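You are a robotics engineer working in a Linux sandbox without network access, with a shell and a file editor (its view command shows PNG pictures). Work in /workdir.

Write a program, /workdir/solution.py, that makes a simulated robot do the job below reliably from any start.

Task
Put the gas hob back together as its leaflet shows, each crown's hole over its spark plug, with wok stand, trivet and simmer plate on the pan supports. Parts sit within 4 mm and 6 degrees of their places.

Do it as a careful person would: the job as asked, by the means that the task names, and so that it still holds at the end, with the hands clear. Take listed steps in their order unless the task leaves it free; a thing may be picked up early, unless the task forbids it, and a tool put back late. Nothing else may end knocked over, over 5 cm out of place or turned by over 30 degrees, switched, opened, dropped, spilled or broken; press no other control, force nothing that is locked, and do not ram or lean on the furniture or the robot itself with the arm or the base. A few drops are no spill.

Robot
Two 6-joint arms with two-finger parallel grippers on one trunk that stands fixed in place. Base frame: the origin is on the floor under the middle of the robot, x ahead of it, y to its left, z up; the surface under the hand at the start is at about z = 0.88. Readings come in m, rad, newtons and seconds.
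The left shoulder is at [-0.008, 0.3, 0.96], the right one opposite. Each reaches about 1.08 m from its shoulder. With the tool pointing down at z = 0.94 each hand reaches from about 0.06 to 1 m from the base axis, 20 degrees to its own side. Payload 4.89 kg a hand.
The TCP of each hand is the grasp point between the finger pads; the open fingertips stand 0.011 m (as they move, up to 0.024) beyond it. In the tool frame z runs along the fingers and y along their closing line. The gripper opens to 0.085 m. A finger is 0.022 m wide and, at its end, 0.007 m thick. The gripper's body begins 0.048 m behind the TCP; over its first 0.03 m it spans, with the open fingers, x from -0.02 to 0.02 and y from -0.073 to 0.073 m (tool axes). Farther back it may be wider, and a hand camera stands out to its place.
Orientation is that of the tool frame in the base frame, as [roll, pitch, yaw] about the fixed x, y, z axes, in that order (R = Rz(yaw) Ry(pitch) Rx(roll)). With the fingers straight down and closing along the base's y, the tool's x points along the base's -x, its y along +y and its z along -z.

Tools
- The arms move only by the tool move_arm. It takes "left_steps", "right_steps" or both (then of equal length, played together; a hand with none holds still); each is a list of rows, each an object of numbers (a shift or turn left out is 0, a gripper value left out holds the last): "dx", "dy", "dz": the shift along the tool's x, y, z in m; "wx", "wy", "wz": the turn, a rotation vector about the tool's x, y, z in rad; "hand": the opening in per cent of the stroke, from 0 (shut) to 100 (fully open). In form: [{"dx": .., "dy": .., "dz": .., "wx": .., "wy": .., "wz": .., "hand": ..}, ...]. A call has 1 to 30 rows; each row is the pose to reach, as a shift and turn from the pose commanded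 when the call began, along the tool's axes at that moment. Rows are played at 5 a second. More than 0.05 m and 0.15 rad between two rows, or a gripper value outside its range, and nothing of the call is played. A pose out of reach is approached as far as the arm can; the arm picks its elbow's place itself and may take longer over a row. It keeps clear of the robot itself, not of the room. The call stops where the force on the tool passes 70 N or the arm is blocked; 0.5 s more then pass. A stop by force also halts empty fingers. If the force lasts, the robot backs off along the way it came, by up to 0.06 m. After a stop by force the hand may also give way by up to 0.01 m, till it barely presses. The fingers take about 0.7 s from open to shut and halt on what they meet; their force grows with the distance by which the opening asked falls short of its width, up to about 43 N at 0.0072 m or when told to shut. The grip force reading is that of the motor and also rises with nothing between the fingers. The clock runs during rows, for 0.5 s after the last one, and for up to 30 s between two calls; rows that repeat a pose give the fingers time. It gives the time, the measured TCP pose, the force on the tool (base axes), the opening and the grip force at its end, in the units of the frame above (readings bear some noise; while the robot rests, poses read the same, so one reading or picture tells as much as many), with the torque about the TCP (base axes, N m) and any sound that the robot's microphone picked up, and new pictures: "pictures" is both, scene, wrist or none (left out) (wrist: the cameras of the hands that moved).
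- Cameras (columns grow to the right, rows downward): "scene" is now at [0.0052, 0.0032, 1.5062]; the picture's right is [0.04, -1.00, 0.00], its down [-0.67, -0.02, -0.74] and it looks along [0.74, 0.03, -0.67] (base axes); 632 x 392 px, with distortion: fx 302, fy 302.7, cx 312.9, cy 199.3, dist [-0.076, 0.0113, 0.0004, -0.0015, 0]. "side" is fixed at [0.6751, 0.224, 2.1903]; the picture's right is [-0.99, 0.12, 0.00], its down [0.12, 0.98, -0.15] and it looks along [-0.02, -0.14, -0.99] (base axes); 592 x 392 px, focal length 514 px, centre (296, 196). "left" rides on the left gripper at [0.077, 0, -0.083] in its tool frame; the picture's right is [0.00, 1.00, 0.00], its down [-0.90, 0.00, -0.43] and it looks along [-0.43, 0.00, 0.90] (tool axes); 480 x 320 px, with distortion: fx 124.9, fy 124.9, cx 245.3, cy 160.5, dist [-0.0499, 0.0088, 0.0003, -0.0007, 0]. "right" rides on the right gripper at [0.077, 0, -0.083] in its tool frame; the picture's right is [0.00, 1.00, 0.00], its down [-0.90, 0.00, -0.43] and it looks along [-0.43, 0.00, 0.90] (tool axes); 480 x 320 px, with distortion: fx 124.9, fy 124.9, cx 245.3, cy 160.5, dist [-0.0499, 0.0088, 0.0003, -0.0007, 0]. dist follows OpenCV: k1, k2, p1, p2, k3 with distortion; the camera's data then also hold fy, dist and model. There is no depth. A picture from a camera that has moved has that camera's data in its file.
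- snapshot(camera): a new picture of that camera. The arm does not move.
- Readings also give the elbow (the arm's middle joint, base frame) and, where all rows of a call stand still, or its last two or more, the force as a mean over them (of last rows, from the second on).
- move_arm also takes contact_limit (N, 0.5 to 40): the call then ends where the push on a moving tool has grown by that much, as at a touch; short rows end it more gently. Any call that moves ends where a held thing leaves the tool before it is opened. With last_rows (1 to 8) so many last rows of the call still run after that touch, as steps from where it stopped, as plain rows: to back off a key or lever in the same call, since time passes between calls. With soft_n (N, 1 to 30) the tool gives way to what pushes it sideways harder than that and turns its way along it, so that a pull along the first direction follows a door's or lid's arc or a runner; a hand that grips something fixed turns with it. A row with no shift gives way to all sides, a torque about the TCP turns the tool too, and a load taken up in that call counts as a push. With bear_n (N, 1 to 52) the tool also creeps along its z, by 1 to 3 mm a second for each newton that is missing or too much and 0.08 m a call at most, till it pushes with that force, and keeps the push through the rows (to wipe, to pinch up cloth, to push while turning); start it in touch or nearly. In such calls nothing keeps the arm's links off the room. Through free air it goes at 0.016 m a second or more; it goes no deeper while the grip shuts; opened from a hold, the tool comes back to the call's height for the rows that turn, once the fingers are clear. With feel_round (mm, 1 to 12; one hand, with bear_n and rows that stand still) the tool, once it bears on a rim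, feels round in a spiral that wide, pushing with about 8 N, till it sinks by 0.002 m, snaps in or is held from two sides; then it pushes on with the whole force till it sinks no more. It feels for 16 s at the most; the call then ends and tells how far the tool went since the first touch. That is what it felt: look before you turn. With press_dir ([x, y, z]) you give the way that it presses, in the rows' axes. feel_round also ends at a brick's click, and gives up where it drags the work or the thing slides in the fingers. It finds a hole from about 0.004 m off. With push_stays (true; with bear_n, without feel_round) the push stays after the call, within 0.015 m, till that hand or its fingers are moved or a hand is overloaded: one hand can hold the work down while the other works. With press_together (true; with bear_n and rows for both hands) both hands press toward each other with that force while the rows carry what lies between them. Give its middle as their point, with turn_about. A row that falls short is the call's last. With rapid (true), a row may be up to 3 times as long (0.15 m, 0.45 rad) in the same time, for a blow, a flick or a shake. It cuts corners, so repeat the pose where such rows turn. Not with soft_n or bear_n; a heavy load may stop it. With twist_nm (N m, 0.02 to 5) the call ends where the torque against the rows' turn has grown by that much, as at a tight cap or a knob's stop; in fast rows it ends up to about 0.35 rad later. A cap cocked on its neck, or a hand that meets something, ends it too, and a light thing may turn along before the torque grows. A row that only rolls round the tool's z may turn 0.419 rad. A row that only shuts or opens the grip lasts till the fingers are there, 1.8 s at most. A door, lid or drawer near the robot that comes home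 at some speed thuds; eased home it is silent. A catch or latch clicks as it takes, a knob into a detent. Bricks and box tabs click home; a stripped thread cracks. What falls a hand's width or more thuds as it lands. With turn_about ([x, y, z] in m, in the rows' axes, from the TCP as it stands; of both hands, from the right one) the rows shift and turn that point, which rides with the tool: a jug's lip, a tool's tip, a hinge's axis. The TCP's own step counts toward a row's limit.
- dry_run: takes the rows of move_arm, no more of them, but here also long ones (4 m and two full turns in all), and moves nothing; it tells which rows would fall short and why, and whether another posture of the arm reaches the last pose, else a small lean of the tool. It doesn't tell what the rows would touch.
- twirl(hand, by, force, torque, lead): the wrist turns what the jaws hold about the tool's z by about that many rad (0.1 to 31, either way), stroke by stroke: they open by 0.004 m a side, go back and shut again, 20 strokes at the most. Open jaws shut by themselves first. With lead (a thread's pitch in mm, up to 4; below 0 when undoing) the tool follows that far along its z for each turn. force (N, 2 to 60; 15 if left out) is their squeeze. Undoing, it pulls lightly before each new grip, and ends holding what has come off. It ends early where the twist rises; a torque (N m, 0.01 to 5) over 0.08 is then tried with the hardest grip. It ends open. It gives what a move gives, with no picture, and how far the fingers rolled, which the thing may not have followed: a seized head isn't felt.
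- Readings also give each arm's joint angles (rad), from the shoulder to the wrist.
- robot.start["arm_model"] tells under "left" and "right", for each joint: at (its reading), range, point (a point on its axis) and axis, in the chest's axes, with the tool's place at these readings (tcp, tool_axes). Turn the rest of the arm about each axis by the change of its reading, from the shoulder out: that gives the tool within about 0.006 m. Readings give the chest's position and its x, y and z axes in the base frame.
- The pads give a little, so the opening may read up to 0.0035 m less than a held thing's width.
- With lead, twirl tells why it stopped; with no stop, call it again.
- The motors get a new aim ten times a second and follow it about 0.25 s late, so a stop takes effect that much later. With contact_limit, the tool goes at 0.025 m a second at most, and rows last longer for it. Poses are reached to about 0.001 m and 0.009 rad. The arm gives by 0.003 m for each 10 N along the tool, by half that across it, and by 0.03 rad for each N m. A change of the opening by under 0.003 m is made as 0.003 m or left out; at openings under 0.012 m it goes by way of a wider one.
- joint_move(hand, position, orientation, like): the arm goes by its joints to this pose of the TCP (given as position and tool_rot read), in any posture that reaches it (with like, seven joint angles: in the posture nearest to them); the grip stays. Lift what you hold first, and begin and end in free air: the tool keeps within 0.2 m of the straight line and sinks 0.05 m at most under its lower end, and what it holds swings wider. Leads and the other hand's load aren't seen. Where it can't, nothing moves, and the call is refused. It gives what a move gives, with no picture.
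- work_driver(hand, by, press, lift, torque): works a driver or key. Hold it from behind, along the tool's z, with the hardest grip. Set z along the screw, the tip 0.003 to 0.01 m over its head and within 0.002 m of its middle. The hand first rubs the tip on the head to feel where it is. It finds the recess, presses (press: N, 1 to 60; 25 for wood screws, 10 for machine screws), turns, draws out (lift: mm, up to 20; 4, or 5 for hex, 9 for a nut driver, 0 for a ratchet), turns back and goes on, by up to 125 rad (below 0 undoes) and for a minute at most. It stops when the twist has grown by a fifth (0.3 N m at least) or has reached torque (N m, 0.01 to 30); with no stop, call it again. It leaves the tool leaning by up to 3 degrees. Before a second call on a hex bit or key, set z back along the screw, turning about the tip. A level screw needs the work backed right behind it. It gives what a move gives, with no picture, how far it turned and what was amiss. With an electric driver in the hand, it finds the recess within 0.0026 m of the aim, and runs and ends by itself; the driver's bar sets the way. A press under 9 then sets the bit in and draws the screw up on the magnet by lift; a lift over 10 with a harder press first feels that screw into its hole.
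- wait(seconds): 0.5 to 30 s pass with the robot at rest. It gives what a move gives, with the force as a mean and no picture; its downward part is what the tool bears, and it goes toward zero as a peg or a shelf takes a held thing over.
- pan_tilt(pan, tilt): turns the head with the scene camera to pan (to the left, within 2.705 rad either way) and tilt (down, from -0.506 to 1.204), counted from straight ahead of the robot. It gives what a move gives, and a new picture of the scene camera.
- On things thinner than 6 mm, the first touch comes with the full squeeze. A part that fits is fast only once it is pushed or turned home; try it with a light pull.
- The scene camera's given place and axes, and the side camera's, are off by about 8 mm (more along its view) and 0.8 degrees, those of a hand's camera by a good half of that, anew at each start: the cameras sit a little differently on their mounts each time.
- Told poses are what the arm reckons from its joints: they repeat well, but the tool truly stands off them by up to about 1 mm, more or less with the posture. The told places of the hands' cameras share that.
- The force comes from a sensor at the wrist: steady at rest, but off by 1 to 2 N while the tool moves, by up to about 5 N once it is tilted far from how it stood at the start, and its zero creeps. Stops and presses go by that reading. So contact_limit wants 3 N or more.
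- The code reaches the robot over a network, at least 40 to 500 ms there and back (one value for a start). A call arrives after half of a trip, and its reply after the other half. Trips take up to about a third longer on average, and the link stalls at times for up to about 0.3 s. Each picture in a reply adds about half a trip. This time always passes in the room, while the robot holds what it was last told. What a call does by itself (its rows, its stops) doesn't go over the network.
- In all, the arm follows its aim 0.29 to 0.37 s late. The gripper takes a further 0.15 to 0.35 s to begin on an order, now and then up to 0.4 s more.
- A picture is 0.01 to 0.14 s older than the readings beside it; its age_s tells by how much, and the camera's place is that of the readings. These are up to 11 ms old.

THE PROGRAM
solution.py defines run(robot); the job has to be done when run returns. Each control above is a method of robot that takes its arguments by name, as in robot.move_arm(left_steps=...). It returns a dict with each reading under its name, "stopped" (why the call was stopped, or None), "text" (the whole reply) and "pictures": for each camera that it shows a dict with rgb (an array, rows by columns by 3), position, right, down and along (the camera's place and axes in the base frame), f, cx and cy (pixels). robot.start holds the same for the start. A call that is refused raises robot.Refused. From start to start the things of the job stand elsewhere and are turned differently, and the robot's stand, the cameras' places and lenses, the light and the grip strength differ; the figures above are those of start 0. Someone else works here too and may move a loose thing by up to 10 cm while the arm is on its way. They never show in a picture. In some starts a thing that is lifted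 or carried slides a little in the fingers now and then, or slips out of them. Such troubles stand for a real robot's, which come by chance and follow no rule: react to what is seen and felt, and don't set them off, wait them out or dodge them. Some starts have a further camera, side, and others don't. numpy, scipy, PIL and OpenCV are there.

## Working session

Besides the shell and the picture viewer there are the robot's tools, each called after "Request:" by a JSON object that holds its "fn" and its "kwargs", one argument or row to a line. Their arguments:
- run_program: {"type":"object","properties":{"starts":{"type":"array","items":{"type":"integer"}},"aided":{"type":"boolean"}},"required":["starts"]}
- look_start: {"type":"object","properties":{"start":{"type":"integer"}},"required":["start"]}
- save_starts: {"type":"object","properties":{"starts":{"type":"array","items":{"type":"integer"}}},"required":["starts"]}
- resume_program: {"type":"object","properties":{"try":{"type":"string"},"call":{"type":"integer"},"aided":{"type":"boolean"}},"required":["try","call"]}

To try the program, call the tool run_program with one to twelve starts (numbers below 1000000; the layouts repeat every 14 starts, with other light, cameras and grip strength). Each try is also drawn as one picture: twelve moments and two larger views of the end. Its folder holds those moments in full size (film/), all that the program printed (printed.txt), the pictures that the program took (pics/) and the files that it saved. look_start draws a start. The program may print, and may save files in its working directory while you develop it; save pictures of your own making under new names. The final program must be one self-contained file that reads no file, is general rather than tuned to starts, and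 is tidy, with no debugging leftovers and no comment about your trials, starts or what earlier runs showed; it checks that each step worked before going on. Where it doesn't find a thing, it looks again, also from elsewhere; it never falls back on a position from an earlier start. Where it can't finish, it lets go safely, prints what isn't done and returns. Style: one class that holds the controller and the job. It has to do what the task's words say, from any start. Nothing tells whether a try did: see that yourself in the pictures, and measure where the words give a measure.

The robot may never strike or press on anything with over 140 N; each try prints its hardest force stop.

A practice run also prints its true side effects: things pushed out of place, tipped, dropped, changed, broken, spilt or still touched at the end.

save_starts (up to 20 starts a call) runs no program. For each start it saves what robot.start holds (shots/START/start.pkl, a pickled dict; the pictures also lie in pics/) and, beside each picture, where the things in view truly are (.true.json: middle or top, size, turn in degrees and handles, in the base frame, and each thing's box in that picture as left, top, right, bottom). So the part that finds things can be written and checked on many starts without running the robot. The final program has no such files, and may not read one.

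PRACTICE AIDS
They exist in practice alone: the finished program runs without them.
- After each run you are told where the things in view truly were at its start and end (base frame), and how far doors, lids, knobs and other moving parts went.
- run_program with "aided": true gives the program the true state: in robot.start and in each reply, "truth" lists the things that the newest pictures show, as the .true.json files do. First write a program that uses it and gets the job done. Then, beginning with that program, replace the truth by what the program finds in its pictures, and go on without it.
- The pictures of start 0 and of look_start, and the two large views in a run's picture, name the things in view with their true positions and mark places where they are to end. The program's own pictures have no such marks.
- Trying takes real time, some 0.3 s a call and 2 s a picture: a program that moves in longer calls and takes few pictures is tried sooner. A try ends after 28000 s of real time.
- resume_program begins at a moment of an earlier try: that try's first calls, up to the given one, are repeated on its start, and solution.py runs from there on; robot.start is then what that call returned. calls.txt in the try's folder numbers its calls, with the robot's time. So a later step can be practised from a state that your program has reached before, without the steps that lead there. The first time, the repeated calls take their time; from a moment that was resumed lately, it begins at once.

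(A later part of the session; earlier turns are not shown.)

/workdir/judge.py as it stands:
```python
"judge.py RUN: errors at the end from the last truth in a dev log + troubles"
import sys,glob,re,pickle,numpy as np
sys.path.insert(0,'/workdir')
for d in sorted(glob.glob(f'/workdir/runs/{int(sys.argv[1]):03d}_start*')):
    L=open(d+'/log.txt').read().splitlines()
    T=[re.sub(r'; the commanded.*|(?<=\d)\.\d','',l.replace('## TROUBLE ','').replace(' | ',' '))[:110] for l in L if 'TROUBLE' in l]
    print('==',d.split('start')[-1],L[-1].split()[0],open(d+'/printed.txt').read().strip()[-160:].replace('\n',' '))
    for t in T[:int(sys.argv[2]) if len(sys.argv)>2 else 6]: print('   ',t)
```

Request:
{"fn": "run_program", "kwargs": {
  "starts": [155,191,182,193,194,195,196,197,198,199],
  "aided": true
}}

```text
start 155: the program ran to its end; ended at 1245 s after 446 calls; force stops 0; side effects: none; picture: runs/051_start155/film.png
truly, at the start (base frame, m): medium burner crown middle [0.914, 0.178, 0.889], turned 154.0 degrees; medium burner cap middle [0.809, -0.012, 0.882], turned -90.0 degrees; wok burner crown middle [0.673, 0.297, 0.891], turned -90.0 degrees; wok centre cap middle [0.518, 0.272, 0.882], turned 19.0 degrees; wok burner ring middle [0.589, 0.048, 0.883], turned 83.0 degrees; large burner crown middle [0.795, 0.143, 0.889], turned -153.0 degrees; large burner cap middle [0.738, 0.037, 0.882], turned -90.0 degrees; small burner crown middle [0.559, 0.171, 0.89], turned -27.0 degrees; small burner cap middle [0.839, 0.048, 0.882], turned -90.0 degrees; left pan support middle [1.031, -0.23, 1.077], turned -89.0 degrees; right pan support middle [1.031, -0.511, 1.078], turned -90.0 degrees; wok stand middle [0.352, 0.308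, 0.901], turned -84.0 degrees; brass trivet middle [0.44, 0.048, 0.888], turned -90.0 degrees; simmer plate middle [0.359, 0.129, 0.89], turned 142.0 degrees; hood fan switch middle [0.614, -0.276, 1.609], slid to 0.0 (shut 0.0, open 0.028)
truly, at the end (base frame, m): medium burner crown middle [0.857, -0.19, 0.9], turned -27.0 degrees; medium burner cap middle [0.856, -0.187, 0.91], turned -90.0 degrees; wok burner crown middle [0.655, -0.176, 0.904], turned -89.0 degrees; wok centre cap middle [0.655, -0.176, 0.915], turned 19.0 degrees; wok burner ring middle [0.655, -0.176, 0.916], turned 82.0 degrees; large burner crown middle [0.854, -0.501, 0.9], turned -21.0 degrees; large burner cap middle [0.854, -0.498, 0.91], turned -78.0 degrees; small burner crown middle [0.654, -0.502, 0.897], turned -15.0 degrees; small burner cap middle [0.655, -0.502, 0.908], turned -90.0 degrees; left pan support middle [0.756, -0.217, 0.909], turned -91.0 degrees; right pan support middle [0.755, -0.502, 0.907], turned -90.0 degrees; wok stand middle [0.657, -0.17, 0.947], turned -91.0 degrees; brass trivet middle [0.655, -0.502, 0.933], turned -90.0 degrees; simmer plate middle [0.846, -0.493, 0.934], turned -89.0 degrees; large burner knob middle [0.533, -0.52, 0.896], turned to 0.0 degrees (shut 0.0, open 270.0); small burner knob middle [0.533, -0.46, 0.896], turned to 0.0 degrees (shut 0.0, open 270.0)
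truly, parts that move: hood fan switch slides from 0 (shut) to 28 (open) mm: 0 at the start, 0 to 0 on the way, 0 at the end; large burner knob turns from 0 (shut) to 270 (open) degrees: 0 at the start, 0 to 0 on the way, 0 at the end; small burner knob turns from 0 (shut) to 270 (open) degrees: 0 at the start, 0 to 0 on the way, 0 at the end; medium burner knob turns from 0 (shut) to 270 (open) degrees: 0 at the start, 0 to 0 on the way, 0 at the end; wok burner knob turns from 0 (shut) to 270 (open) degrees: 0 at the start, 0 to 0 on the way, 0 at the end; top pan unit pan drawer slides from 0 (shut) to 475 (open) mm: 0 at the start, 0 to 0 on the way, 0 at the end; gas cock turns from 90 (shut) to 0 (open) degrees: 90 at the start, 90 to 90 on the way, 90 at the end; kettle lid turns from 0 (shut) to 82 (open) degrees: -0 at the start, -0 to -0 on the way, -0 at the end
The hob is back together.

start 191: the program ran to its end; ended at 1401 s after 479 calls; force stops 0; side effects: none; picture: runs/051_start191/film.png
truly, at the start (base frame, m): medium burner crown middle [0.898, -0.476, 0.889], turned 47.0 degrees; medium burner cap middle [0.705, -0.51, 0.882], turned -135.0 degrees; wok burner crown middle [0.849, -0.167, 0.891], turned -136.0 degrees; wok centre cap middle [0.764, -0.09, 0.882], turned 25.0 degrees; wok burner ring middle [0.592, -0.348, 0.883], turned -135.0 degrees; large burner crown middle [0.809, -0.392, 0.889], turned 158.0 degrees; large burner cap middle [0.689, -0.425, 0.882], turned -135.0 degrees; small burner crown middle [0.658, -0.219, 0.89], turned -43.0 degrees; small burner cap middle [0.769, -0.488, 0.882], turned -135.0 degrees; left pan support middle [0.709, -0.821, 1.077], turned -134.0 degrees; right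 pan support middle [0.51, -1.019, 1.078], turned -135.0 degrees; wok stand middle [0.622, 0.031, 0.901], turned -136.0 degrees; brass trivet middle [0.518, -0.21, 0.888], turned -139.0 degrees; simmer plate middle [0.519, -0.093, 0.89], turned 108.0 degrees; hood fan switch middle [0.38, -0.558, 1.609], slid to 0.0 (shut 0.0, open 0.028); hood light switch middle [0.31, -0.629, 1.609], slid to 0.0 (shut 0.0, open 0.028)
truly, at the end (base frame, m): medium burner crown middle [0.613, -0.669, 0.9], turned -73.0 degrees; medium burner cap middle [0.613, -0.668, 0.91], turned -134.0 degrees; wok burner crown middle [0.48, -0.518, 0.904], turned -134.0 degrees; wok centre cap middle [0.48, -0.518, 0.915], turned 25.0 degrees; wok burner ring middle [0.48, -0.518, 0.916], turned -135.0 degrees; large burner crown middle [0.391, -0.887, 0.9], turned -65.0 degrees; large burner cap middle [0.393, -0.885, 0.91], turned -140.0 degrees; small burner crown middle [0.249, -0.747, 0.897], turned -60.0 degrees; small burner cap middle [0.249, -0.746, 0.908], turned 168.0 degrees; left pan support middle [0.521, -0.618, 0.909], turned -136.0 degrees; right pan support middle [0.32, -0.818, 0.907], turned -135.0 degrees; wok stand middle [0.486, -0.515, 0.947], turned -135.0 degrees; brass trivet middle [0.249, -0.747, 0.933], turned -135.0 degrees; simmer plate middle [0.391, -0.876, 0.934], turned -134.0 degrees; medium burner knob middle [0.278, -0.547, 0.896], turned to 0.0 degrees (shut 0.0, open 270.0); wok burner knob middle [0.236, -0.589, 0.896], turned to 0.0 degrees (shut 0.0, open 270.0)
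truly, parts that move: hood fan switch slides from 0 (shut) to 28 (open) mm: 0 at the start, 0 to 0 on the way, 0 at the end; hood light switch slides from 0 (shut) to 28 (open) mm: 0 at the start, 0 to 0 on the way, 0 at the end; medium burner knob turns from 0 (shut) to 270 (open) degrees: 0 at the start, 0 to 0 on the way, 0 at the end; wok burner knob turns from 0 (shut) to 270 (open) degrees: 0 at the start, 0 to 0 on the way, 0 at the end; top pan unit pan drawer slides from 0 (shut) to 475 (open) mm: 0 at the start, 0 to 0 on the way, 0 at the end; large burner knob turns from 0 (shut) to 270 (open) degrees: 0 at the start, 0 to 0 on the way, 0 at the end; small burner knob turns from 0 (shut) to 270 (open) degrees: 0 at the start, 0 to 0 on the way, 0 at the end; gas cock turns from 90 (shut) to 0 (open) degrees: 90 at the start, 90 to 90 on the way, 90 at the end
The hob is back together.

start 182: the program ran to its end; ended at 1092 s after 390 calls; force stops 0; side effects: none; picture: runs/051_start182/film.png
truly, at the start (base frame, m): medium burner crown middle [0.909, 0.172, 0.889], turned 86.0 degrees; medium burner cap middle [0.809, -0.062, 0.882], turned -90.0 degrees; wok burner crown middle [0.665, 0.255, 0.891], turned -98.0 degrees; wok centre cap middle [0.613, 0.06, 0.882], turned -90.0 degrees; wok burner ring middle [0.615, -0.028, 0.883], turned -90.0 degrees; large burner crown middle [0.795, 0.094, 0.889], turned -153.0 degrees; large burner cap middle [0.738, -0.013, 0.882], turned -90.0 degrees; small burner crown middle [0.536, 0.148, 0.89], turned -10.0 degrees; small burner cap middle [0.839, -0.002, 0.882], turned -90.0 degrees; left pan support middle [1.031, -0.28, 1.077], turned -89.0 degrees; right pan support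 middle [1.031, -0.56, 1.078], turned -90.0 degrees; wok stand middle [0.4, 0.252, 0.901], turned -77.0 degrees; brass trivet middle [0.454, 0.015, 0.888], turned -93.0 degrees; simmer plate middle [0.364, 0.103, 0.89], turned 133.0 degrees
truly, at the end (base frame, m): medium burner crown middle [0.856, -0.239, 0.9], turned -28.0 degrees; medium burner cap middle [0.857, -0.239, 0.91], turned -90.0 degrees; wok burner crown middle [0.656, -0.227, 0.904], turned -88.0 degrees; wok centre cap middle [0.656, -0.227, 0.916], turned -90.0 degrees; wok burner ring middle [0.656, -0.227, 0.916], turned -89.0 degrees; large burner crown middle [0.854, -0.551, 0.9], turned -20.0 degrees; large burner cap middle [0.855, -0.548, 0.91], turned -90.0 degrees; small burner crown middle [0.655, -0.553, 0.897], turned -16.0 degrees; small burner cap middle [0.655, -0.553, 0.908], turned -90.0 degrees; left pan support middle [0.756, -0.268, 0.909], turned -90.0 degrees; right pan support middle [0.756, -0.552, 0.907], turned -89.0 degrees; wok stand middle [0.657, -0.221, 0.947], turned -91.0 degrees; brass trivet middle [0.655, -0.552, 0.933], turned -90.0 degrees; simmer plate middle [0.847, -0.543, 0.934], turned -89.0 degrees; large burner knob middle [0.533, -0.57, 0.896], turned to 0.0 degrees (shut 0.0, open 270.0); small burner knob middle [0.533, -0.51, 0.896], turned to 0.0 degrees (shut 0.0, open 270.0)
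truly, parts that move: large burner knob turns from 0 (shut) to 270 (open) degrees: 0 at the start, 0 to 0 on the way, 0 at the end; small burner knob turns from 0 (shut) to 270 (open) degrees: 0 at the start, 0 to 0 on the way, 0 at the end; medium burner knob turns from 0 (shut) to 270 (open) degrees: 0 at the start, 0 to 0 on the way, 0 at the end; wok burner knob turns from 0 (shut) to 270 (open) degrees: 0 at the start, 0 to 0 on the way, 0 at the end; top pan unit pan drawer slides from 0 (shut) to 475 (open) mm: 0 at the start, 0 to 0 on the way, 0 at the end; gas cock turns from 90 (shut) to 0 (open) degrees: 90 at the start, 90 to 90 on the way, 90 at the end; kettle lid turns from 0 (shut) to 82 (open) degrees: -0 at the start, -0 to -0 on the way, -0 at the end
The hob is back together.

start 193: the program ran to its end; ended at 1310 s after 414 calls; force stops 0; side effects: none; picture: runs/051_start193/film.png
truly, at the start (base frame, m): medium burner crown middle [0.911, 0.251, 0.889], turned -14.0 degrees; medium burner cap middle [0.809, 0.088, 0.882], turned -90.0 degrees; wok burner crown middle [0.664, 0.414, 0.891], turned -92.0 degrees; wok centre cap middle [0.541, 0.36, 0.882], turned -41.0 degrees; wok burner ring middle [0.587, 0.13, 0.883], turned -100.0 degrees; large burner crown middle [0.795, 0.243, 0.889], turned -153.0 degrees; large burner cap middle [0.738, 0.137, 0.882], turned -90.0 degrees; small burner crown middle [0.531, 0.285, 0.89], turned -3.0 degrees; small burner cap middle [0.839, 0.148, 0.882], turned -90.0 degrees; left pan support middle [1.031, -0.13, 1.077], turned -89.0 degrees; right pan support middle [1.031, -0.411, 1.078], turned -90.0 degrees; wok stand middle [0.41, 0.42, 0.901], turned -90.0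 degrees; brass trivet middle [0.422, 0.19, 0.888], turned -55.0 degrees; simmer plate middle [0.358, 0.292, 0.89], turned 142.0 degrees; medium burner knob middle [0.533, -0.24, 0.896], turned to 0.0 degrees (shut 0.0, open 270.0); wok burner knob middle [0.533, -0.3, 0.896], turned to 0.0 degrees (shut 0.0, open 270.0)
truly, at the end (base frame, m): medium burner crown middle [0.856, -0.09, 0.9], turned -28.0 degrees; medium burner cap middle [0.856, -0.09, 0.91], turned -90.0 degrees; wok burner crown middle [0.656, -0.077, 0.904], turned -89.0 degrees; wok centre cap middle [0.656, -0.077, 0.916], turned -41.0 degrees; wok burner ring middle [0.656, -0.076, 0.917], turned -100.0 degrees; large burner crown middle [0.853, -0.401, 0.9], turned -20.0 degrees; large burner cap middle [0.853, -0.398, 0.91], turned -96.0 degrees; small burner crown middle [0.653, -0.402, 0.897], turned -15.0 degrees; small burner cap middle [0.653, -0.403, 0.908], turned -90.0 degrees; left pan support middle [0.755, -0.119, 0.909], turned -91.0 degrees; right pan support middle [0.755, -0.402, 0.907], turned -90.0 degrees; wok stand middle [0.657, -0.071, 0.947], turned -90.0 degrees; brass trivet middle [0.654, -0.403, 0.933], turned -90.0 degrees; simmer plate middle [0.846, -0.394, 0.934], turned -89.0 degrees; large burner knob middle [0.533, -0.42, 0.896], turned to 0.0 degrees (shut 0.0, open 270.0); hob leaflet middle [0.511, 0.643, 1.014], turned -7.0 degrees
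truly, parts that move: medium burner knob turns from 0 (shut) to 270 (open) degrees: 0 at the start, 0 to 0 on the way, 0 at the end; wok burner knob turns from 0 (shut) to 270 (open) degrees: 0 at the start, 0 to 0 on the way, 0 at the end; large burner knob turns from 0 (shut) to 270 (open) degrees: 0 at the start, 0 to 0 on the way, 0 at the end; small burner knob turns from 0 (shut) to 270 (open) degrees: 0 at the start, 0 to 0 on the way, 0 at the end; top pan unit pan drawer slides from 0 (shut) to 475 (open) mm: 0 at the start, 0 to 0 on the way, 0 at the end; gas cock turns from 90 (shut) to 0 (open) degrees: 90 at the start, 90 to 90 on the way, 90 at the end; kettle lid turns from 0 (shut) to 82 (open) degrees: -0 at the start, -0 to -0 on the way, -0 at the end
The hob is back together.

start 194: the program ran to its end; ended at 1018 s after 383 calls; force stops 0; side effects: none; picture: runs/051_start194/film.png
truly, at the start (base frame, m): medium burner crown middle [0.921, -0.469, 0.889], turned -113.0 degrees; medium burner cap middle [0.705, -0.51, 0.882], turned -135.0 degrees; wok burner crown middle [0.827, -0.195, 0.891], turned -135.0 degrees; wok centre cap middle [0.744, -0.087, 0.882], turned 145.0 degrees; wok burner ring middle [0.592, -0.348, 0.883], turned -135.0 degrees; large burner crown middle [0.805, -0.39, 0.889], turned 162.0 degrees; large burner cap middle [0.689, -0.425, 0.882], turned -135.0 degrees; small burner crown middle [0.671, -0.176, 0.89], turned -30.0 degrees; small burner cap middle [0.769, -0.488, 0.882], turned -135.0 degrees; left pan support middle [0.709, -0.821, 1.077], turned -134.0 degrees; right pan support middle [0.51, -1.019, 1.078], turned -135.0 degrees; wok stand middle [0.638, 0.007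, 0.901], turned -132.0 degrees; brass trivet middle [0.528, -0.208, 0.888], turned -129.0 degrees; simmer plate middle [0.511, -0.095, 0.89], turned 87.0 degrees; hood fan switch middle [0.38, -0.558, 1.609], slid to 0.0 (shut 0.0, open 0.028); hood light switch middle [0.31, -0.629, 1.609], slid to 0.0 (shut 0.0, open 0.028)
truly, at the end (base frame, m): medium burner crown middle [0.613, -0.668, 0.9], turned -73.0 degrees; medium burner cap middle [0.613, -0.67, 0.91], turned -135.0 degrees; wok burner crown middle [0.48, -0.518, 0.904], turned -134.0 degrees; wok centre cap middle [0.48, -0.518, 0.915], turned 144.0 degrees; wok burner ring middle [0.48, -0.518, 0.916], turned -135.0 degrees; large burner crown middle [0.391, -0.887, 0.9], turned -65.0 degrees; large burner cap middle [0.393, -0.885, 0.91], turned -141.0 degrees; small burner crown middle [0.248, -0.747, 0.897], turned -60.0 degrees; small burner cap middle [0.249, -0.747, 0.908], turned -135.0 degrees; left pan support middle [0.521, -0.618, 0.909], turned -136.0 degrees; right pan support middle [0.32, -0.818, 0.907], turned -135.0 degrees; wok stand middle [0.485, -0.515, 0.947], turned -135.0 degrees; brass trivet middle [0.249, -0.748, 0.933], turned -135.0 degrees; simmer plate middle [0.391, -0.877, 0.934], turned -134.0 degrees; medium burner knob middle [0.278, -0.547, 0.896], turned to 0.0 degrees (shut 0.0, open 270.0); wok burner knob middle [0.236, -0.589, 0.896], turned to 0.0 degrees (shut 0.0, open 270.0)
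truly, parts that move: hood fan switch slides from 0 (shut) to 28 (open) mm: 0 at the start, 0 to 0 on the way, 0 at the end; hood light switch slides from 0 (shut) to 28 (open) mm: 0 at the start, 0 to 0 on the way, 0 at the end; medium burner knob turns from 0 (shut) to 270 (open) degrees: 0 at the start, 0 to 0 on the way, 0 at the end; wok burner knob turns from 0 (shut) to 270 (open) degrees: 0 at the start, 0 to 0 on the way, 0 at the end; large burner knob turns from 0 (shut) to 270 (open) degrees: 0 at the start, 0 to 0 on the way, 0 at the end; small burner knob turns from 0 (shut) to 270 (open) degrees: 0 at the start, 0 to 0 on the way, 0 at the end; top pan unit pan drawer slides from 0 (shut) to 475 (open) mm: 0 at the start, 0 to 0 on the way, 0 at the end; gas cock turns from 90 (shut) to 0 (open) degrees: 90 at the start, 90 to 90 on the way, 90 at the end
The hob is back together.

start 195: the program ran to its end; ended at 1312 s after 490 calls; force stops 0; side effects: none; picture: runs/051_start195/film.png
truly, at the start (base frame, m): medium burner crown middle [0.914, 0.243, 0.889], turned 96.0 degrees; medium burner cap middle [0.809, 0.038, 0.882], turned -90.0 degrees; wok burner crown middle [0.602, 0.382, 0.891], turned -92.0 degrees; wok centre cap middle [0.608, 0.153, 0.882], turned -90.0 degrees; wok burner ring middle [0.611, 0.065, 0.883], turned -90.0 degrees; large burner crown middle [0.795, 0.193, 0.889], turned -153.0 degrees; large burner cap middle [0.738, 0.087, 0.882], turned -90.0 degrees; small burner crown middle [0.564, 0.261, 0.89], turned 37.0 degrees; small burner cap middle [0.839, 0.098, 0.882], turned -90.0 degrees; left pan support middle [1.031, -0.18, 1.077], turned -89.0 degrees; right pan support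 middle [1.031, -0.461, 1.078], turned -90.0 degrees; wok stand middle [0.384, 0.348, 0.901], turned -101.0 degrees; brass trivet middle [0.472, 0.133, 0.888], turned -92.0 degrees; simmer plate middle [0.367, 0.197, 0.89], turned 135.0 degrees; medium burner knob middle [0.533, -0.29, 0.896], turned to 0.0 degrees (shut 0.0, open 270.0); wok burner knob middle [0.533, -0.35, 0.896], turned to 0.0 degrees (shut 0.0, open 270.0)
truly, at the end (base frame, m): medium burner crown middle [0.856, -0.14, 0.9], turned -28.0 degrees; medium burner cap middle [0.856, -0.14, 0.91], turned -90.0 degrees; wok burner crown middle [0.655, -0.127, 0.904], turned -87.0 degrees; wok centre cap middle [0.655, -0.127, 0.915], turned -89.0 degrees; wok burner ring middle [0.655, -0.127, 0.916], turned -31.0 degrees; large burner crown middle [0.853, -0.451, 0.9], turned -20.0 degrees; large burner cap middle [0.853, -0.448, 0.91], turned -80.0 degrees; small burner crown middle [0.654, -0.453, 0.897], turned -15.0 degrees; small burner cap middle [0.653, -0.453, 0.908], turned -90.0 degrees; left pan support middle [0.755, -0.168, 0.909], turned -91.0 degrees; right pan support middle [0.754, -0.452, 0.907], turned -90.0 degrees; wok stand middle [0.658, -0.121, 0.947], turned -91.0 degrees; brass trivet middle [0.654, -0.453, 0.933], turned -90.0 degrees; simmer plate middle [0.845, -0.444, 0.934], turned -90.0 degrees; large burner knob middle [0.533, -0.47, 0.896], turned to 0.0 degrees (shut 0.0, open 270.0); small burner knob middle [0.533, -0.41, 0.896], turned to 0.0 degrees (shut 0.0, open 270.0)
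truly, parts that move: medium burner knob turns from 0 (shut) to 270 (open) degrees: 0 at the start, 0 to 0 on the way, 0 at the end; wok burner knob turns from 0 (shut) to 270 (open) degrees: 0 at the start, 0 to 0 on the way, 0 at the end; large burner knob turns from 0 (shut) to 270 (open) degrees: 0 at the start, 0 to 0 on the way, 0 at the end; small burner knob turns from 0 (shut) to 270 (open) degrees: 0 at the start, 0 to 0 on the way, 0 at the end; top pan unit pan drawer slides from 0 (shut) to 475 (open) mm: 0 at the start, 0 to 0 on the way, 0 at the end; gas cock turns from 90 (shut) to 0 (open) degrees: 90 at the start, 90 to 90 on the way, 90 at the end; kettle lid turns from 0 (shut) to 82 (open) degrees: -0 at the start, -0 to -0 on the way, -0 at the end; kettle switch turns from 0 (shut) to 14 (open) degrees: 0 at the start, 0 to 0 on the way, 0 at the end
The hob is back together.

start 196: the program ran to its end; ended at 1244 s after 397 calls; force stops 0; side effects: none; picture: runs/051_start196/film.png
truly, at the start (base frame, m): medium burner crown middle [0.909, 0.172, 0.889], turned 86.0 degrees; medium burner cap middle [0.809, -0.062, 0.882], turned -90.0 degrees; wok burner crown middle [0.665, 0.255, 0.891], turned -98.0 degrees; wok centre cap middle [0.613, 0.06, 0.882], turned -90.0 degrees; wok burner ring middle [0.615, -0.028, 0.883], turned -90.0 degrees; large burner crown middle [0.795, 0.094, 0.889], turned -153.0 degrees; large burner cap middle [0.738, -0.013, 0.882], turned -90.0 degrees; small burner crown middle [0.536, 0.148, 0.89], turned -10.0 degrees; small burner cap middle [0.839, -0.002, 0.882], turned -90.0 degrees; left pan support middle [1.031, -0.28, 1.077], turned -89.0 degrees; right pan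 support middle [1.031, -0.56, 1.078], turned -90.0 degrees; wok stand middle [0.4, 0.252, 0.901], turned -77.0 degrees; brass trivet middle [0.454, 0.015, 0.888], turned -93.0 degrees; simmer plate middle [0.364, 0.103, 0.89], turned 133.0 degrees; soap bar middle [0.659, 0.143, 0.893], turned -36.0 degrees; hob leaflet middle [0.52, 0.463, 1.014], turned -6.0 degrees
truly, at the end (base frame, m): medium burner crown middle [0.856, -0.239, 0.9], turned -28.0 degrees; medium burner cap middle [0.856, -0.239, 0.91], turned -89.0 degrees; wok burner crown middle [0.656, -0.226, 0.904], turned -87.0 degrees; wok centre cap middle [0.656, -0.227, 0.916], turned -90.0 degrees; wok burner ring middle [0.656, -0.226, 0.916], turned -89.0 degrees; large burner crown middle [0.854, -0.551, 0.9], turned -20.0 degrees; large burner cap middle [0.855, -0.548, 0.91], turned -92.0 degrees; small burner crown middle [0.655, -0.552, 0.897], turned -15.0 degrees; small burner cap middle [0.655, -0.553, 0.908], turned -90.0 degrees; left pan support middle [0.755, -0.268, 0.909], turned -90.0 degrees; right pan support middle [0.756, -0.552, 0.907], turned -90.0 degrees; wok stand middle [0.657, -0.221, 0.947], turned -91.0 degrees; brass trivet middle [0.655, -0.552, 0.933], turned -90.0 degrees; simmer plate middle [0.847, -0.543, 0.934], turned -89.0 degrees; large burner knob middle [0.533, -0.57, 0.896], turned to 0.0 degrees (shut 0.0, open 270.0); small burner knob middle [0.533, -0.51, 0.896], turned to 0.0 degrees (shut 0.0, open 270.0)
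truly, parts that move: large burner knob turns from 0 (shut) to 270 (open) degrees: 0 at the start, 0 to 0 on the way, 0 at the end; small burner knob turns from 0 (shut) to 270 (open) degrees: 0 at the start, 0 to 0 on the way, 0 at the end; medium burner knob turns from 0 (shut) to 270 (open) degrees: 0 at the start, 0 to 0 on the way, 0 at the end; wok burner knob turns from 0 (shut) to 270 (open) degrees: 0 at the start, 0 to 0 on the way, 0 at the end; top pan unit pan drawer slides from 0 (shut) to 475 (open) mm: 0 at the start, 0 to 0 on the way, 0 at the end; kettle lid turns from 0 (shut) to 82 (open) degrees: -0 at the start, -0 to -0 on the way, -0 at the end; gas cock turns from 90 (shut) to 0 (open) degrees: 90 at the start, 90 to 90 on the way, 90 at the end
The hob is back together.

start 197: the program ran to its end; ended at 1155 s after 400 calls; force stops 0; side effects: none; picture: runs/051_start197/film.png
truly, at the start (base frame, m): medium burner crown middle [0.914, 0.178, 0.889], turned 154.0 degrees; medium burner cap middle [0.809, -0.012, 0.882], turned -90.0 degrees; wok burner crown middle [0.673, 0.297, 0.891], turned -90.0 degrees; wok centre cap middle [0.518, 0.272, 0.882], turned 19.0 degrees; wok burner ring middle [0.589, 0.048, 0.883], turned 83.0 degrees; large burner crown middle [0.795, 0.143, 0.889], turned -153.0 degrees; large burner cap middle [0.738, 0.037, 0.882], turned -90.0 degrees; small burner crown middle [0.559, 0.171, 0.89], turned -27.0 degrees; small burner cap middle [0.839, 0.048, 0.882], turned -90.0 degrees; left pan support middle [1.031, -0.23, 1.077], turned -89.0 degrees; right pan support middle [1.031, -0.511, 1.078], turned -90.0 degrees; wok stand middle [0.352, 0.308, 0.901], turned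 -84.0 degrees; brass trivet middle [0.44, 0.048, 0.888], turned -90.0 degrees; simmer plate middle [0.359, 0.129, 0.89], turned 142.0 degrees; hood fan switch middle [0.614, -0.276, 1.609], slid to 0.0 (shut 0.0, open 0.028)
truly, at the end (base frame, m): medium burner crown middle [0.856, -0.189, 0.9], turned -28.0 degrees; medium burner cap middle [0.856, -0.189, 0.91], turned -90.0 degrees; wok burner crown middle [0.655, -0.176, 0.904], turned -87.0 degrees; wok centre cap middle [0.655, -0.176, 0.915], turned 20.0 degrees; wok burner ring middle [0.655, -0.176, 0.916], turned 83.0 degrees; large burner crown middle [0.854, -0.501, 0.9], turned -20.0 degrees; large burner cap middle [0.854, -0.498, 0.91], turned -92.0 degrees; small burner crown middle [0.654, -0.503, 0.897], turned -16.0 degrees; small burner cap middle [0.654, -0.503, 0.908], turned -90.0 degrees; left pan support middle [0.756, -0.218, 0.909], turned -90.0 degrees; right pan support middle [0.754, -0.502, 0.907], turned -90.0 degrees; wok stand middle [0.657, -0.171, 0.947], turned -91.0 degrees; brass trivet middle [0.654, -0.502, 0.933], turned -91.0 degrees; simmer plate middle [0.846, -0.493, 0.934], turned -90.0 degrees; large burner knob middle [0.533, -0.52, 0.896], turned to 0.0 degrees (shut 0.0, open 270.0); small burner knob middle [0.533, -0.46, 0.896], turned to 0.0 degrees (shut 0.0, open 270.0)
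truly, parts that move: hood fan switch slides from 0 (shut) to 28 (open) mm: 0 at the start, 0 to 0 on the way, 0 at the end; large burner knob turns from 0 (shut) to 270 (open) degrees: 0 at the start, 0 to 0 on the way, 0 at the end; small burner knob turns from 0 (shut) to 270 (open) degrees: 0 at the start, 0 to 0 on the way, 0 at the end; medium burner knob turns from 0 (shut) to 270 (open) degrees: 0 at the start, 0 to 0 on the way, 0 at the end; wok burner knob turns from 0 (shut) to 270 (open) degrees: 0 at the start, 0 to 0 on the way, 0 at the end; top pan unit pan drawer slides from 0 (shut) to 475 (open) mm: 0 at the start, 0 to 0 on the way, 0 at the end; gas cock turns from 90 (shut) to 0 (open) degrees: 90 at the start, 90 to 90 on the way, 90 at the end
The hob is back together.

start 198: the program ran to its end; ended at 729 s after 252 calls; force stops 0; side effects: none; picture: runs/051_start198/film.png
truly, at the start (base frame, m): medium burner crown middle [0.91, 0.338, 0.889], turned -175.0 degrees; medium burner cap middle [0.827, 0.098, 0.882], turned -94.0 degrees; wok burner crown middle [0.65, 0.443, 0.891], turned -89.0 degrees; wok centre cap middle [0.54, 0.42, 0.882], turned 8.0 degrees; wok burner ring middle [0.615, 0.122, 0.883], turned -90.0 degrees; large burner crown middle [0.795, 0.243, 0.889], turned -153.0 degrees; large burner cap middle [0.738, 0.137, 0.882], turned -90.0 degrees; small burner crown middle [0.546, 0.322, 0.89], turned -12.0 degrees; small burner cap middle [0.938, 0.244, 0.882], turned -148.0 degrees; left pan support middle [1.031, -0.13, 1.077], turned -89.0 degrees; right pan support middle [1.031, -0.411, 1.078], turned -90.0 degrees; wok stand middle [0.346, 0.406, 0.901], turned -80.0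 degrees; brass trivet middle [0.47, 0.172, 0.888], turned -106.0 degrees; simmer plate middle [0.347, 0.233, 0.89], turned 135.0 degrees; medium burner knob middle [0.533, -0.24, 0.896], turned to 0.0 degrees (shut 0.0, open 270.0); wok burner knob middle [0.533, -0.3, 0.896], turned to 0.0 degrees (shut 0.0, open 270.0)
truly, at the end (base frame, m): medium burner crown middle [0.857, -0.089, 0.9], turned -28.0 degrees; medium burner cap middle [0.856, -0.089, 0.91], turned -94.0 degrees; wok burner crown middle [0.656, -0.077, 0.904], turned -89.0 degrees; wok centre cap middle [0.655, -0.077, 0.916], turned 7.0 degrees; wok burner ring middle [0.656, -0.076, 0.916], turned -89.0 degrees; large burner crown middle [0.853, -0.402, 0.9], turned -20.0 degrees; large burner cap middle [0.738, 0.137, 0.882], turned -90.0 degrees; small burner crown middle [0.654, -0.403, 0.897], turned -16.0 degrees; small burner cap middle [0.817, 0.23, 0.882], turned -146.0 degrees; left pan support middle [1.031, -0.13, 1.077], turned -89.0 degrees; right pan support middle [1.031, -0.411, 1.078], turned -90.0 degrees; wok stand middle [0.346, 0.406, 0.901], turned -80.0 degrees; brass trivet middle [0.47, 0.172, 0.888], turned -106.0 degrees; simmer plate middle [0.347, 0.233, 0.89], turned 135.0 degrees; large burner knob middle [0.533, -0.42, 0.896], turned to 0.0 degrees (shut 0.0, open 270.0); hob leaflet middle [0.498, 0.667, 1.014], turned -14.0 degrees
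truly, parts that move: medium burner knob turns from 0 (shut) to 270 (open) degrees: 0 at the start, 0 to 0 on the way, 0 at the end; wok burner knob turns from 0 (shut) to 270 (open) degrees: 0 at the start, 0 to 0 on the way, 0 at the end; large burner knob turns from 0 (shut) to 270 (open) degrees: 0 at the start, 0 to 0 on the way, 0 at the end; small burner knob turns from 0 (shut) to 270 (open) degrees: 0 at the start, 0 to 0 on the way, 0 at the end; top pan unit pan drawer slides from 0 (shut) to 475 (open) mm: 0 at the start, 0 to 0 on the way, 0 at the end
Giving up: the left camera cannot get near the small crown
Not in place: large cap, small cap, trivet, simmer plate, wok stand, left pan support, right pan support

start 199: the program ran to its end; ended at 1337 s after 464 calls; force stops 0; side effects: none; picture: runs/051_start199/film.png
truly, at the start (base frame, m): medium burner crown middle [0.918, 0.2, 0.889], turned -25.0 degrees; medium burner cap middle [0.809, 0.038, 0.882], turned -90.0 degrees; wok burner crown middle [0.577, 0.379, 0.891], turned -72.0 degrees; wok centre cap middle [0.574, 0.165, 0.882], turned -90.0 degrees; wok burner ring middle [0.577, 0.077, 0.883], turned -90.0 degrees; large burner crown middle [0.795, 0.193, 0.889], turned -153.0 degrees; large burner cap middle [0.722, 0.067, 0.882], turned -90.0 degrees; small burner crown middle [0.552, 0.238, 0.89], turned 2.0 degrees; small burner cap middle [0.839, 0.098, 0.882], turned -90.0 degrees; left pan support middle [1.031, -0.18, 1.077], turned -89.0 degrees; right pan support middle [1.031, -0.461, 1.078], turned -90.0 degrees; wok stand middle [0.361, 0.353, 0.901], turned -81.0 degrees; brass trivet middle [0.436, 0.096, 0.888], turned -91.0 degrees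; simmer plate middle [0.351, 0.171, 0.89], turned 131.0 degrees; medium burner knob middle [0.533, -0.29, 0.896], turned to 0.0 degrees (shut 0.0, open 270.0); wok burner knob middle [0.533, -0.35, 0.896], turned to 0.0 degrees (shut 0.0, open 270.0)
truly, at the end (base frame, m): medium burner crown middle [0.856, -0.14, 0.9], turned -28.0 degrees; medium burner cap middle [0.856, -0.139, 0.91], turned -90.0 degrees; wok burner crown middle [0.656, -0.126, 0.904], turned -88.0 degrees; wok centre cap middle [0.656, -0.127, 0.916], turned -90.0 degrees; wok burner ring middle [0.656, -0.126, 0.916], turned -88.0 degrees; large burner crown middle [0.854, -0.451, 0.9], turned -20.0 degrees; large burner cap middle [0.854, -0.448, 0.91], turned -93.0 degrees; small burner crown middle [0.654, -0.452, 0.897], turned -16.0 degrees; small burner cap middle [0.654, -0.453, 0.908], turned -90.0 degrees; left pan support middle [0.756, -0.169, 0.909], turned -91.0 degrees; right pan support middle [0.755, -0.452, 0.907], turned -90.0 degrees; wok stand middle [0.657, -0.121, 0.947], turned -91.0 degrees; brass trivet middle [0.654, -0.453, 0.933], turned -90.0 degrees; simmer plate middle [0.846, -0.443, 0.934], turned -89.0 degrees; large burner knob middle [0.533, -0.47, 0.896], turned to 0.0 degrees (shut 0.0, open 270.0); small burner knob middle [0.533, -0.41, 0.896], turned to 0.0 degrees (shut 0.0, open 270.0)
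truly, parts that move: medium burner knob turns from 0 (shut) to 270 (open) degrees: 0 at the start, 0 to 0 on the way, 0 at the end; wok burner knob turns from 0 (shut) to 270 (open) degrees: 0 at the start, 0 to 0 on the way, 0 at the end; large burner knob turns from 0 (shut) to 270 (open) degrees: 0 at the start, 0 to 0 on the way, 0 at the end; small burner knob turns from 0 (shut) to 270 (open) degrees: 0 at the start, 0 to 0 on the way, 0 at the end; top pan unit pan drawer slides from 0 (shut) to 475 (open) mm: 0 at the start, 0 to 0 on the way, 0 at the end; gas cock turns from 90 (shut) to 0 (open) degrees: 90 at the start, 90 to 90 on the way, 90 at the end
The hob is back together.
```

```bash
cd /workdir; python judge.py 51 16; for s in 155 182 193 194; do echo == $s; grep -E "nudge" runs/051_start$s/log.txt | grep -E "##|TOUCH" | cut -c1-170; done
```

```text
== 155 1245 The hob is back together.
    391 something is in the way of the fingers (78 328 2) y-90 t0
    422 the wok ring is not in the fingers (-130 368 3) y83 t0
    664 the large cap is not at the edge of the glass (-15 356 2) y-88 t0
    1071 the trivet is not in the fingers (-267 399 8) y-89 t0
== 182 1092 The hob is back together.
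== 191 1401 The hob is back together.
    229 the wok crown is not in the fingers (-163 327 17) y-94 t0
    266 the wok crown is not in the fingers (-150 331 17) y-92 t0
    527 the small cap is not in the fingers (52 299 7) y-88 t9
    631 the wok ring does not go down (-73 164 38) y-90 t2
    1369 the trivet does not sit right (-75 -161 53) y-90 t1
== 193 1310 The hob is back together.
== 194 1018 The hob is back together.
== 195 1312 The hob is back together.
    448 the wok ring is not in the fingers (-117 356 5) y-90 t2
    1086 the trivet is not in the fingers (-97 380 8) y-92 t0
    1229 the trivet is not in the fingers (-77 352 8) y-90 t0
== 196 1244 The hob is back together.
== 197 1155 The hob is back together.
    527 the small cap has been moved (139 436 2) y-90 t0
    534 the right arm fell short (-77 -163 17) y-16 t0
== 198 729 ing up: the left camera cannot get near the small crown Not in place: large cap, small cap, trivet, simmer plate, wok stand, left pan support, right pan support
    634 the small cap is not in the fingers (86 470 2) y-146 t0
    662 the left camera cannot get near the small crown (-76 -163 17) y-16 t0
    668 the left camera cannot get near the small crown (-76 -163 17) y-16 t0
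    675 the left camera cannot get near the small crown (-76 -163 17) y-16 t0
    680 the left camera cannot get near the small crown (-76 -163 17) y-16 t0
    685 the left camera cannot get near the small crown (-76 -163 17) y-16 t0
    689 the left camera cannot get near the small crown (-76 -163 17) y-16 t0
    694 the left camera cannot get near the small crown (-76 -163 17) y-16 t0
    699 the left camera cannot get near the small crown (-76 -163 17) y-16 t0
    703 the left camera cannot get near the small crown (-76 -163 17) y-16 t0
    708 the left camera cannot get near the small crown (-76 -163 17) y-16 t0
    713 the left camera cannot get near the small crown (-76 -163 17) y-16 t0
    718 the left camera cannot get near the small crown (-76 -163 17) y-16 t0
== 199 1336 The hob is back together.
    558 something is in the way of the fingers (78 328 2) y-90 t0
    636 something is in the way of the fingers (78 328 2) y-90 t0
    673 the medium cap is not in the fingers (83 288 8) y-90 t9
== 155
760 ## nudge 0.67 | (125.5 -166.0 30.0) y-80 t0
770 ## nudge 0.59 | (125.5 -166.0 30.0) y-80 t0
780 r nudge/touch (119.9 -220.3 46.2) dz0.1 w0.0 F(-1 -1 0) (123.5 -158.0 30.0) y-78 t0 TOUCH
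780 ## nudge 2.44 | (123.5 -158.0 30.0) y-78 t0
790 ## nudge 1.24 | (123.5 -158.0 30.0) y-78 t0
== 182
638 ## nudge 0.86 | (124.5 -166.0 30.0) y-91 t0
648 ## nudge 0.33 | (125.5 -166.0 30.0) y-90 t0
658 r nudge/touch (120.2 -219.6 46.9) dz0.8 w0.0 F(0 -1 -0) (125.5 -158.0 30.0) y-90 t0 TOUCH
658 ## nudge 1.73 | (125.5 -158.0 30.0) y-90 t0
668 ## nudge 0.68 | (124.5 -158.0 30.0) y-90 t0
== 193
793 r nudge/touch (120.7 -105.4 46.6) dz0.5 w0.0 F(1 1 0) (125.5 -166.0 30.0) y-97 t0 TOUCH
793 ## nudge 0.79 | (125.5 -166.0 30.0) y-97 t0
805 ## nudge 0.31 | (125.5 -166.0 30.0) y-97 t0
817 r nudge/touch (120.5 -219.3 46.0) dz-0.1 w0.0 F(1 -2 -0) (123.5 -158.0 30.0) y-95 t0 TOUCH
817 ## nudge 1.36 | (123.5 -158.0 30.0) y-95 t0
829 ## nudge 0.33 | (122.5 -158.0 30.0) y-96 t0
== 194
577 ## nudge 1.12 | (125.7 -165.4 30.0) y-96 t0
587 ## nudge 0.46 | (125.7 -165.4 30.0) y-96 t0
597 ## nudge 0.96 | (124.3 -156.9 30.0) y-96 t0
609 ## nudge 0.12 | (123.5 -157.6 30.0) y-96 t0
```

```bash
cd /workdir && cat rep2.py | head -20; python rep2.py 51 155 365 420 | cut -c1-190 | head -60
```

```text
"compact log: rep2.py RUN START [t0 t1] [all]"
import sys,re
L=open(f'/workdir/runs/{int(sys.argv[1]):03d}_start{sys.argv[2]}/log.txt').read().splitlines()
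a,b=(int(sys.argv[3]),int(sys.argv[4])) if len(sys.argv)>4 else (0,1e9); last=None
for l in L:
    if not a<=int(l.split()[0])<=b or '## real' in l: continue
    if 'all' in sys.argv or '##' in l and '## take' not in l and '## cal' not in l:
        l=re.sub(r'(\d)\.\d(?=[ )])',r'\1',l.replace('## ','')) if 'all' not in sys.argv else l.replace('## ','')
        l=re.sub(r'; the commanded pose.*?one| \((right|left) hand\)','',l); print(l[:170])
372 check medium crown 0.47 (0 -2) 360.43 | (126 149 20) y-28 t0
372 CARRY medium cap (78 328 0) | (78 328 2) y-90 t0
391 TROUBLE something is in the way of the fingers | (78 328 2) y-90 t0
395 CARRY medium crown (125 150 11) | (126 149 20) y-28 t0
400 check medium crown 0.48 (0 -2) 360.43 | (126 149 20) y-28 t0
400 CARRY wok ring (-142 389 0) | (-141 388 3) y83 t0
```

```bash
cd /workdir && python rep2.py 51 191 600 720 | cut -c1-190 | head -70
```

```text
631 TROUBLE the wok ring does not go down | (-73 164 38) y-90 t2
651 CARRY wok crown (-75 163 13) | (-73 164 24) y-88 t0
654 check wok crown 0.39 (1 1) 119.07 | (-73 164 24) y-88 t0
654 CARRY small cap (110 360 0) | (110 360 2) y213 t0
706 check small crown 0.03 0.01 | (-76 -161 28) y213 t0
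706 CARRY wok ring (-115 361 0) | (-114 363 3) y-91 t0
```

```bash
cd /workdir && grep -n "medium cap" runs/051_start155/log.txt | cut -c1-150; python rep2.py 51 155 372 393 all | cut -c1-170 | tail -12; python rep2.py 51 155 560 625 all | cut -c1-170 | tail -24
```

```text
146:372 ## CARRY medium cap (78.0 328.7 0.0) | (78.5 328.0 2.0) y-90 t0
211:495 ## CARRY medium cap (79.0 327.5 0.0) | (78.5 328.0 2.0) y-90 t0
372 check medium crown 0.47 (0.5 -2.0) 360.43 | (126.5 149.0 20.0) y-28 t0
372 CARRY medium cap (78.0 328.7 0.0) | (78.5 328.0 2.0) y-90 t0
380 r measure/look_at/travel (39.8 395.2 97.5) dz-0.2 w85.3 F(0 -0 0) (78.5 328.0 2.0) y-90 t0 
381 r measure/look_at/travel (39.8 395.0 51.9) dz-0.1 w85.3 F(0 0 1) (78.5 328.0 2.0) y-90 t0 
384 r approach/travel/rise (39.8 394.9 102.5) dz0.3 w85.3 F(-0 0 -0) (78.5 328.0 2.0) y-90 t0 
386 r approach/travel (78.4 327.6 128.9) dz-0.6 w81.3 F(0 0 0) (78.5 328.0 2.0) y-90 t0 
388 r approach/travel (79.1 327.2 38.2) dz0.4 w81.3 F(-0 -0 1) (78.5 328.0 2.0) y-90 t0 
388 take right cost 0.00 lean 0.00 seen (79.0 327.5 0.0) -4.01 to (125.8 150.5 28.0) 0.00 | (78.5 328.0 2.0) y-90 t0
389 r take (78.9 327.9 22.6) dz-0.2 w81.3 F(-0 -0 1) (78.5 328.0 2.0) y-90 t0 
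391 r take/touch (79.3 327.6 16.4) dz8.7 w81.3 F(0 0 2) (78.5 328.0 2.0) y-90 t0 TOUCH
391 TROUBLE something is in the way of the fingers | (78.5 328.0 2.0) y-90 t0
393 r recover (79.3 327.6 16.5) dz0.1 w85.3 F(-0 -0 0) (78.5 328.0 2.0) y-90 t0 
572 r put/let_go/grip (-25.5 164.2 56.2) dz0.1 w37.6 F(-0 -0 0) (-74.5 165.0 36.0) y82 t0 
574 r put/let_go/slip_off (-25.4 164.1 81.0) dz-0.3 w37.6 F(0 -0 -0) (-74.5 165.0 36.0) y82 t0 
576 r inspect/look_at/travel (-75.9 86.4 97.1) dz0.6 w85.3 F(-0 -0 0) (-74.5 165.0 36.0) y82 t0 
576 check wok ring 0.45 (0.5 0.5) -1.15 | (-74.5 165.0 36.0) y82 t0
576 CARRY wok cap (-212.7 612.6 0.0) | (-212.5 612.0 2.0) y19 t0
583 r measure/look_at/travel (-158.2 557.7 51.2) dz-0.8 w85.3 F(0 -0 1) (-212.5 612.0 2.0) y19 t0 
585 r approach/travel/rise (-158.6 557.7 75.8) dz0.3 w85.3 F(0 -0 -0) (-212.5 612.0 2.0) y19 t0 
590 r approach/travel (-210.1 611.4 44.3) dz-0.3 w53.1 F(1 -0 1) (-212.5 612.0 2.0) y19 t0 
590 take right cost 0.00 lean 0.00 seen (-211.2 612.1 0.0) 2.29 to (-75.1 163.3 33.0) 0.00 | (-212.5 612.0 2.0) y19 t0
591 r take (-211.4 612.5 29.6) dz-0.0 w53.1 F(0 0 1) (-212.5 612.0 2.0) y19 t0 
593 r take/touch (-211.4 612.5 19.7) dz3.9 w53.1 F(0 -0 2) (-212.5 612.0 2.0) y19 t0 TOUCH
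594 r take (-211.1 611.5 21.8) dz0.3 w53.1 F(-0 -0 0) (-212.5 612.0 2.0) y19 t0 
596 r take/grip (-211.1 611.5 21.9) dz0.4 w46.4 F(-0 -0 0) (-212.5 612.0 2.0) y19 t0 
598 r take (-211.3 611.6 33.9) dz0.0 w46.4 F(0 0 -1) (-212.5 612.0 14.0) y19 t0 
604 r put/travel (-143.3 364.8 35.0) dz1.2 w46.4 F(-0 0 -0) (-143.5 365.0 15.0) y19 t0 
608 r put/travel (-76.2 162.7 76.4) dz1.5 w46.4 F(0 0 0) (-76.5 164.0 57.0) y19 t0 
609 r put (-75.4 164.1 73.3) dz0.4 w46.4 F(-0 -0 0) (-75.5 165.0 54.0) y19 t0 
612 r put/touch (-75.3 163.3 56.4) dz9.5 w46.4 F(-0 -0 1) (-75.5 164.0 37.0) y19 t0 TOUCH
619 r put/rub_in (-75.1 163.1 55.1) dz0.7 w46.4 F(1 -0 3) (-75.5 164.0 35.0) y19 t0 
620 r put/let_go/grip (-75.2 163.1 54.1) dz-0.3 w50.0 F(-0 -0 1) (-75.5 164.0 35.0) y19 t0 
623 r put/let_go/slip_off (-75.3 163.1 80.3) dz0.2 w50.0 F(0 -0 -0) (-75.5 164.0 35.0) y19 t0 
625 r inspect/look_at/travel (-95.5 237.9 85.4) dz0.4 w85.3 F(0 -0 0) (-75.5 164.0 35.0) y19 t0 
625 check wok cap 0.43 (-0.3 0.5) -4.01 | (-75.5 164.0 35.0) y19 t0
625 CARRY wok ring (-75.1 163.3 33.0) | (-75.5 164.0 36.0) y82 t0
```

```bash
cd /workdir && python rep2.py 51 191 590 652 all | cut -c1-170 | tail -30; for s in 155 191 182 193 194 195 196 197 198 199; do echo -n "$s: "; grep -c "rub_in" runs/051_start$s/log.txt; done; grep -h "rub_in" runs/051_start*/log.txt | cut -c1-150
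```

```text
592 r measure/look_at/travel (-58.3 417.4 62.1) dz-1.4 w85.3 F(-0 -0 -0) (-115.5 362.8 3.0) y-90 t0 
598 r approach/travel (-72.1 386.3 47.0) dz-0.5 w42.1 F(-0 0 -0) (-115.5 362.8 3.0) y-90 t0 
598 take right cost 0.00 lean 0.00 seen (-115.2 361.5 0.0) 0.57 to (-75.1 163.3 33.0) 0.00 | (-115.5 362.8 3.0) y-90 t0
599 r take (-72.8 387.0 33.0) dz0.5 w42.1 F(-0 0 -0) (-115.5 362.8 3.0) y-90 t0 
602 r take/touch (-72.4 387.1 21.7) dz3.9 w42.1 F(-0 -0 -0) (-115.5 362.8 3.0) y-90 t0 TOUCH
603 r take (-73.0 385.9 23.6) dz0.2 w42.1 F(-0 -0 -1) (-115.5 362.8 3.0) y-90 t0 
605 r take/grip (-73.0 386.1 23.7) dz0.3 w32.0 F(-1 -0 -1) (-115.5 362.8 3.0) y-90 t0 
607 r take (-73.1 386.0 36.2) dz0.5 w32.0 F(-0 0 -3) (-115.5 362.8 15.0) y-90 t0 
609 r put/travel/rise (-72.9 386.2 49.1) dz-0.8 w32.0 F(-0 0 -3) (-114.8 362.1 28.0) y-90 t0 
614 r put/travel (-32.9 188.6 76.9) dz0.2 w32.0 F(-1 1 -3) (-74.4 164.9 52.0) y-91 t2 
615 r put (-32.8 188.3 75.1) dz0.4 w32.0 F(-0 0 -3) (-75.2 165.6 51.0) y-91 t2 
617 r put/touch (-32.4 188.5 64.8) dz16.1 w32.0 F(-0 0 -2) (-74.4 164.9 40.0) y-91 t2 TOUCH
624 r put/rub_in (-32.4 188.7 63.1) dz0.3 w32.0 F(0 -0 -2) (-74.4 164.9 39.0) y-90 t2 
631 r put/rub_in (-31.4 188.3 62.8) dz0.0 w32.0 F(0 -0 -2) (-73.0 164.9 38.0) y-90 t2 
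631 TROUBLE the wok ring does not go down | (-73.0 164.9 38.0) y-90 t2
633 r recover/rise (-32.1 188.1 82.9) dz0.1 w32.0 F(0 0 -3) (-74.4 164.9 58.0) y-90 t2 
638 r recover/put/travel (-72.2 387.1 43.4) dz-0.3 w32.0 F(-0 -0 -2) (-114.8 363.6 19.0) y-90 t1 
639 r recover/put (-72.9 386.5 42.0) dz0.3 w32.0 F(0 0 -2) (-115.5 362.8 18.0) y-91 t2 
642 r recover/put/touch (-72.6 386.6 29.3) dz13.6 w32.0 F(-0 0 -2) (-114.8 363.6 5.0) y-91 t2 TOUCH
644 r put/let_go/grip (-72.6 386.6 29.1) dz-0.2 w38.5 F(-0 0 -0) (-114.8 363.6 3.0) y-91 t0 
646 r put/let_go/slip_off (-72.6 386.9 54.0) dz-0.3 w38.5 F(0 -0 -1) (-114.8 363.6 3.0) y-91 t0 
648 r recover (-72.6 386.9 54.0) dz0.0 w45.2 F(-0 -0 -1) (-114.8 363.6 3.0) y-91 t0 
651 r recover/slip_off (-72.7 386.6 84.0) dz-0.0 w45.2 F(-0 0 -1) (-114.8 363.6 3.0) y-91 t0 
651 CARRY wok crown (-75.1 163.3 13.0) | (-73.0 164.9 24.0) y-88 t0
155: 2
191: 4
182: 0
193: 0
194: 2
195: 0
196: 0
197: 2
198: 0
199: 2
570 r put/rub_in (-25.5 164.1 56.3) dz0.2 w32.3 F(0 -1 -0) (-74.5 165.0 36.0) y82 t0 
619 r put/rub_in (-75.1 163.1 55.1) dz0.7 w46.4 F(1 -0 3) (-75.5 164.0 35.0) y19 t0 
624 r put/rub_in (-32.4 188.7 63.1) dz0.3 w32.0 F(0 -0 -2) (-74.4 164.9 39.0) y-90 t2 
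631 r put/rub_in (-31.4 188.3 62.8) dz0.0 w32.0 F(0 -0 -2) (-73.0 164.9 38.0) y-90 t2 
746 r put/rub_in (-36.5 194.5 56.9) dz0.5 w32.5 F(-0 0 -3) (-73.7 164.2 36.0) y-90 t0 
798 r put/rub_in (-74.8 163.2 55.1) dz0.6 w46.0 F(1 -0 -1) (-74.4 163.4 35.0) y70 t0 
436 r put/rub_in (-36.9 194.3 56.6) dz-0.2 w32.4 F(-1 -0 -2) (-75.2 164.2 36.0) y-90 t0 
484 r put/rub_in (-74.8 163.3 54.9) dz0.7 w46.1 F(0 1 3) (-74.4 163.4 35.0) y189 t1 
448 r put/rub_in (-25.1 164.5 56.3) dz-0.2 w32.0 F(-0 0 -1) (-74.5 165.0 36.0) y83 t0 
499 r put/rub_in (-74.9 163.6 54.7) dz0.4 w46.0 F(1 1 0) (-75.5 164.0 35.0) y20 t0 
490 r put/rub_in (-25.5 161.8 57.1) dz0.1 w32.0 F(0 -0 -3) (-74.5 162.0 37.0) y-88 t0 
534 r put/rub_in (-74.8 163.6 55.0) dz0.9 w46.4 F(2 0 3) (-74.5 163.0 36.0) y-90 t0 
```

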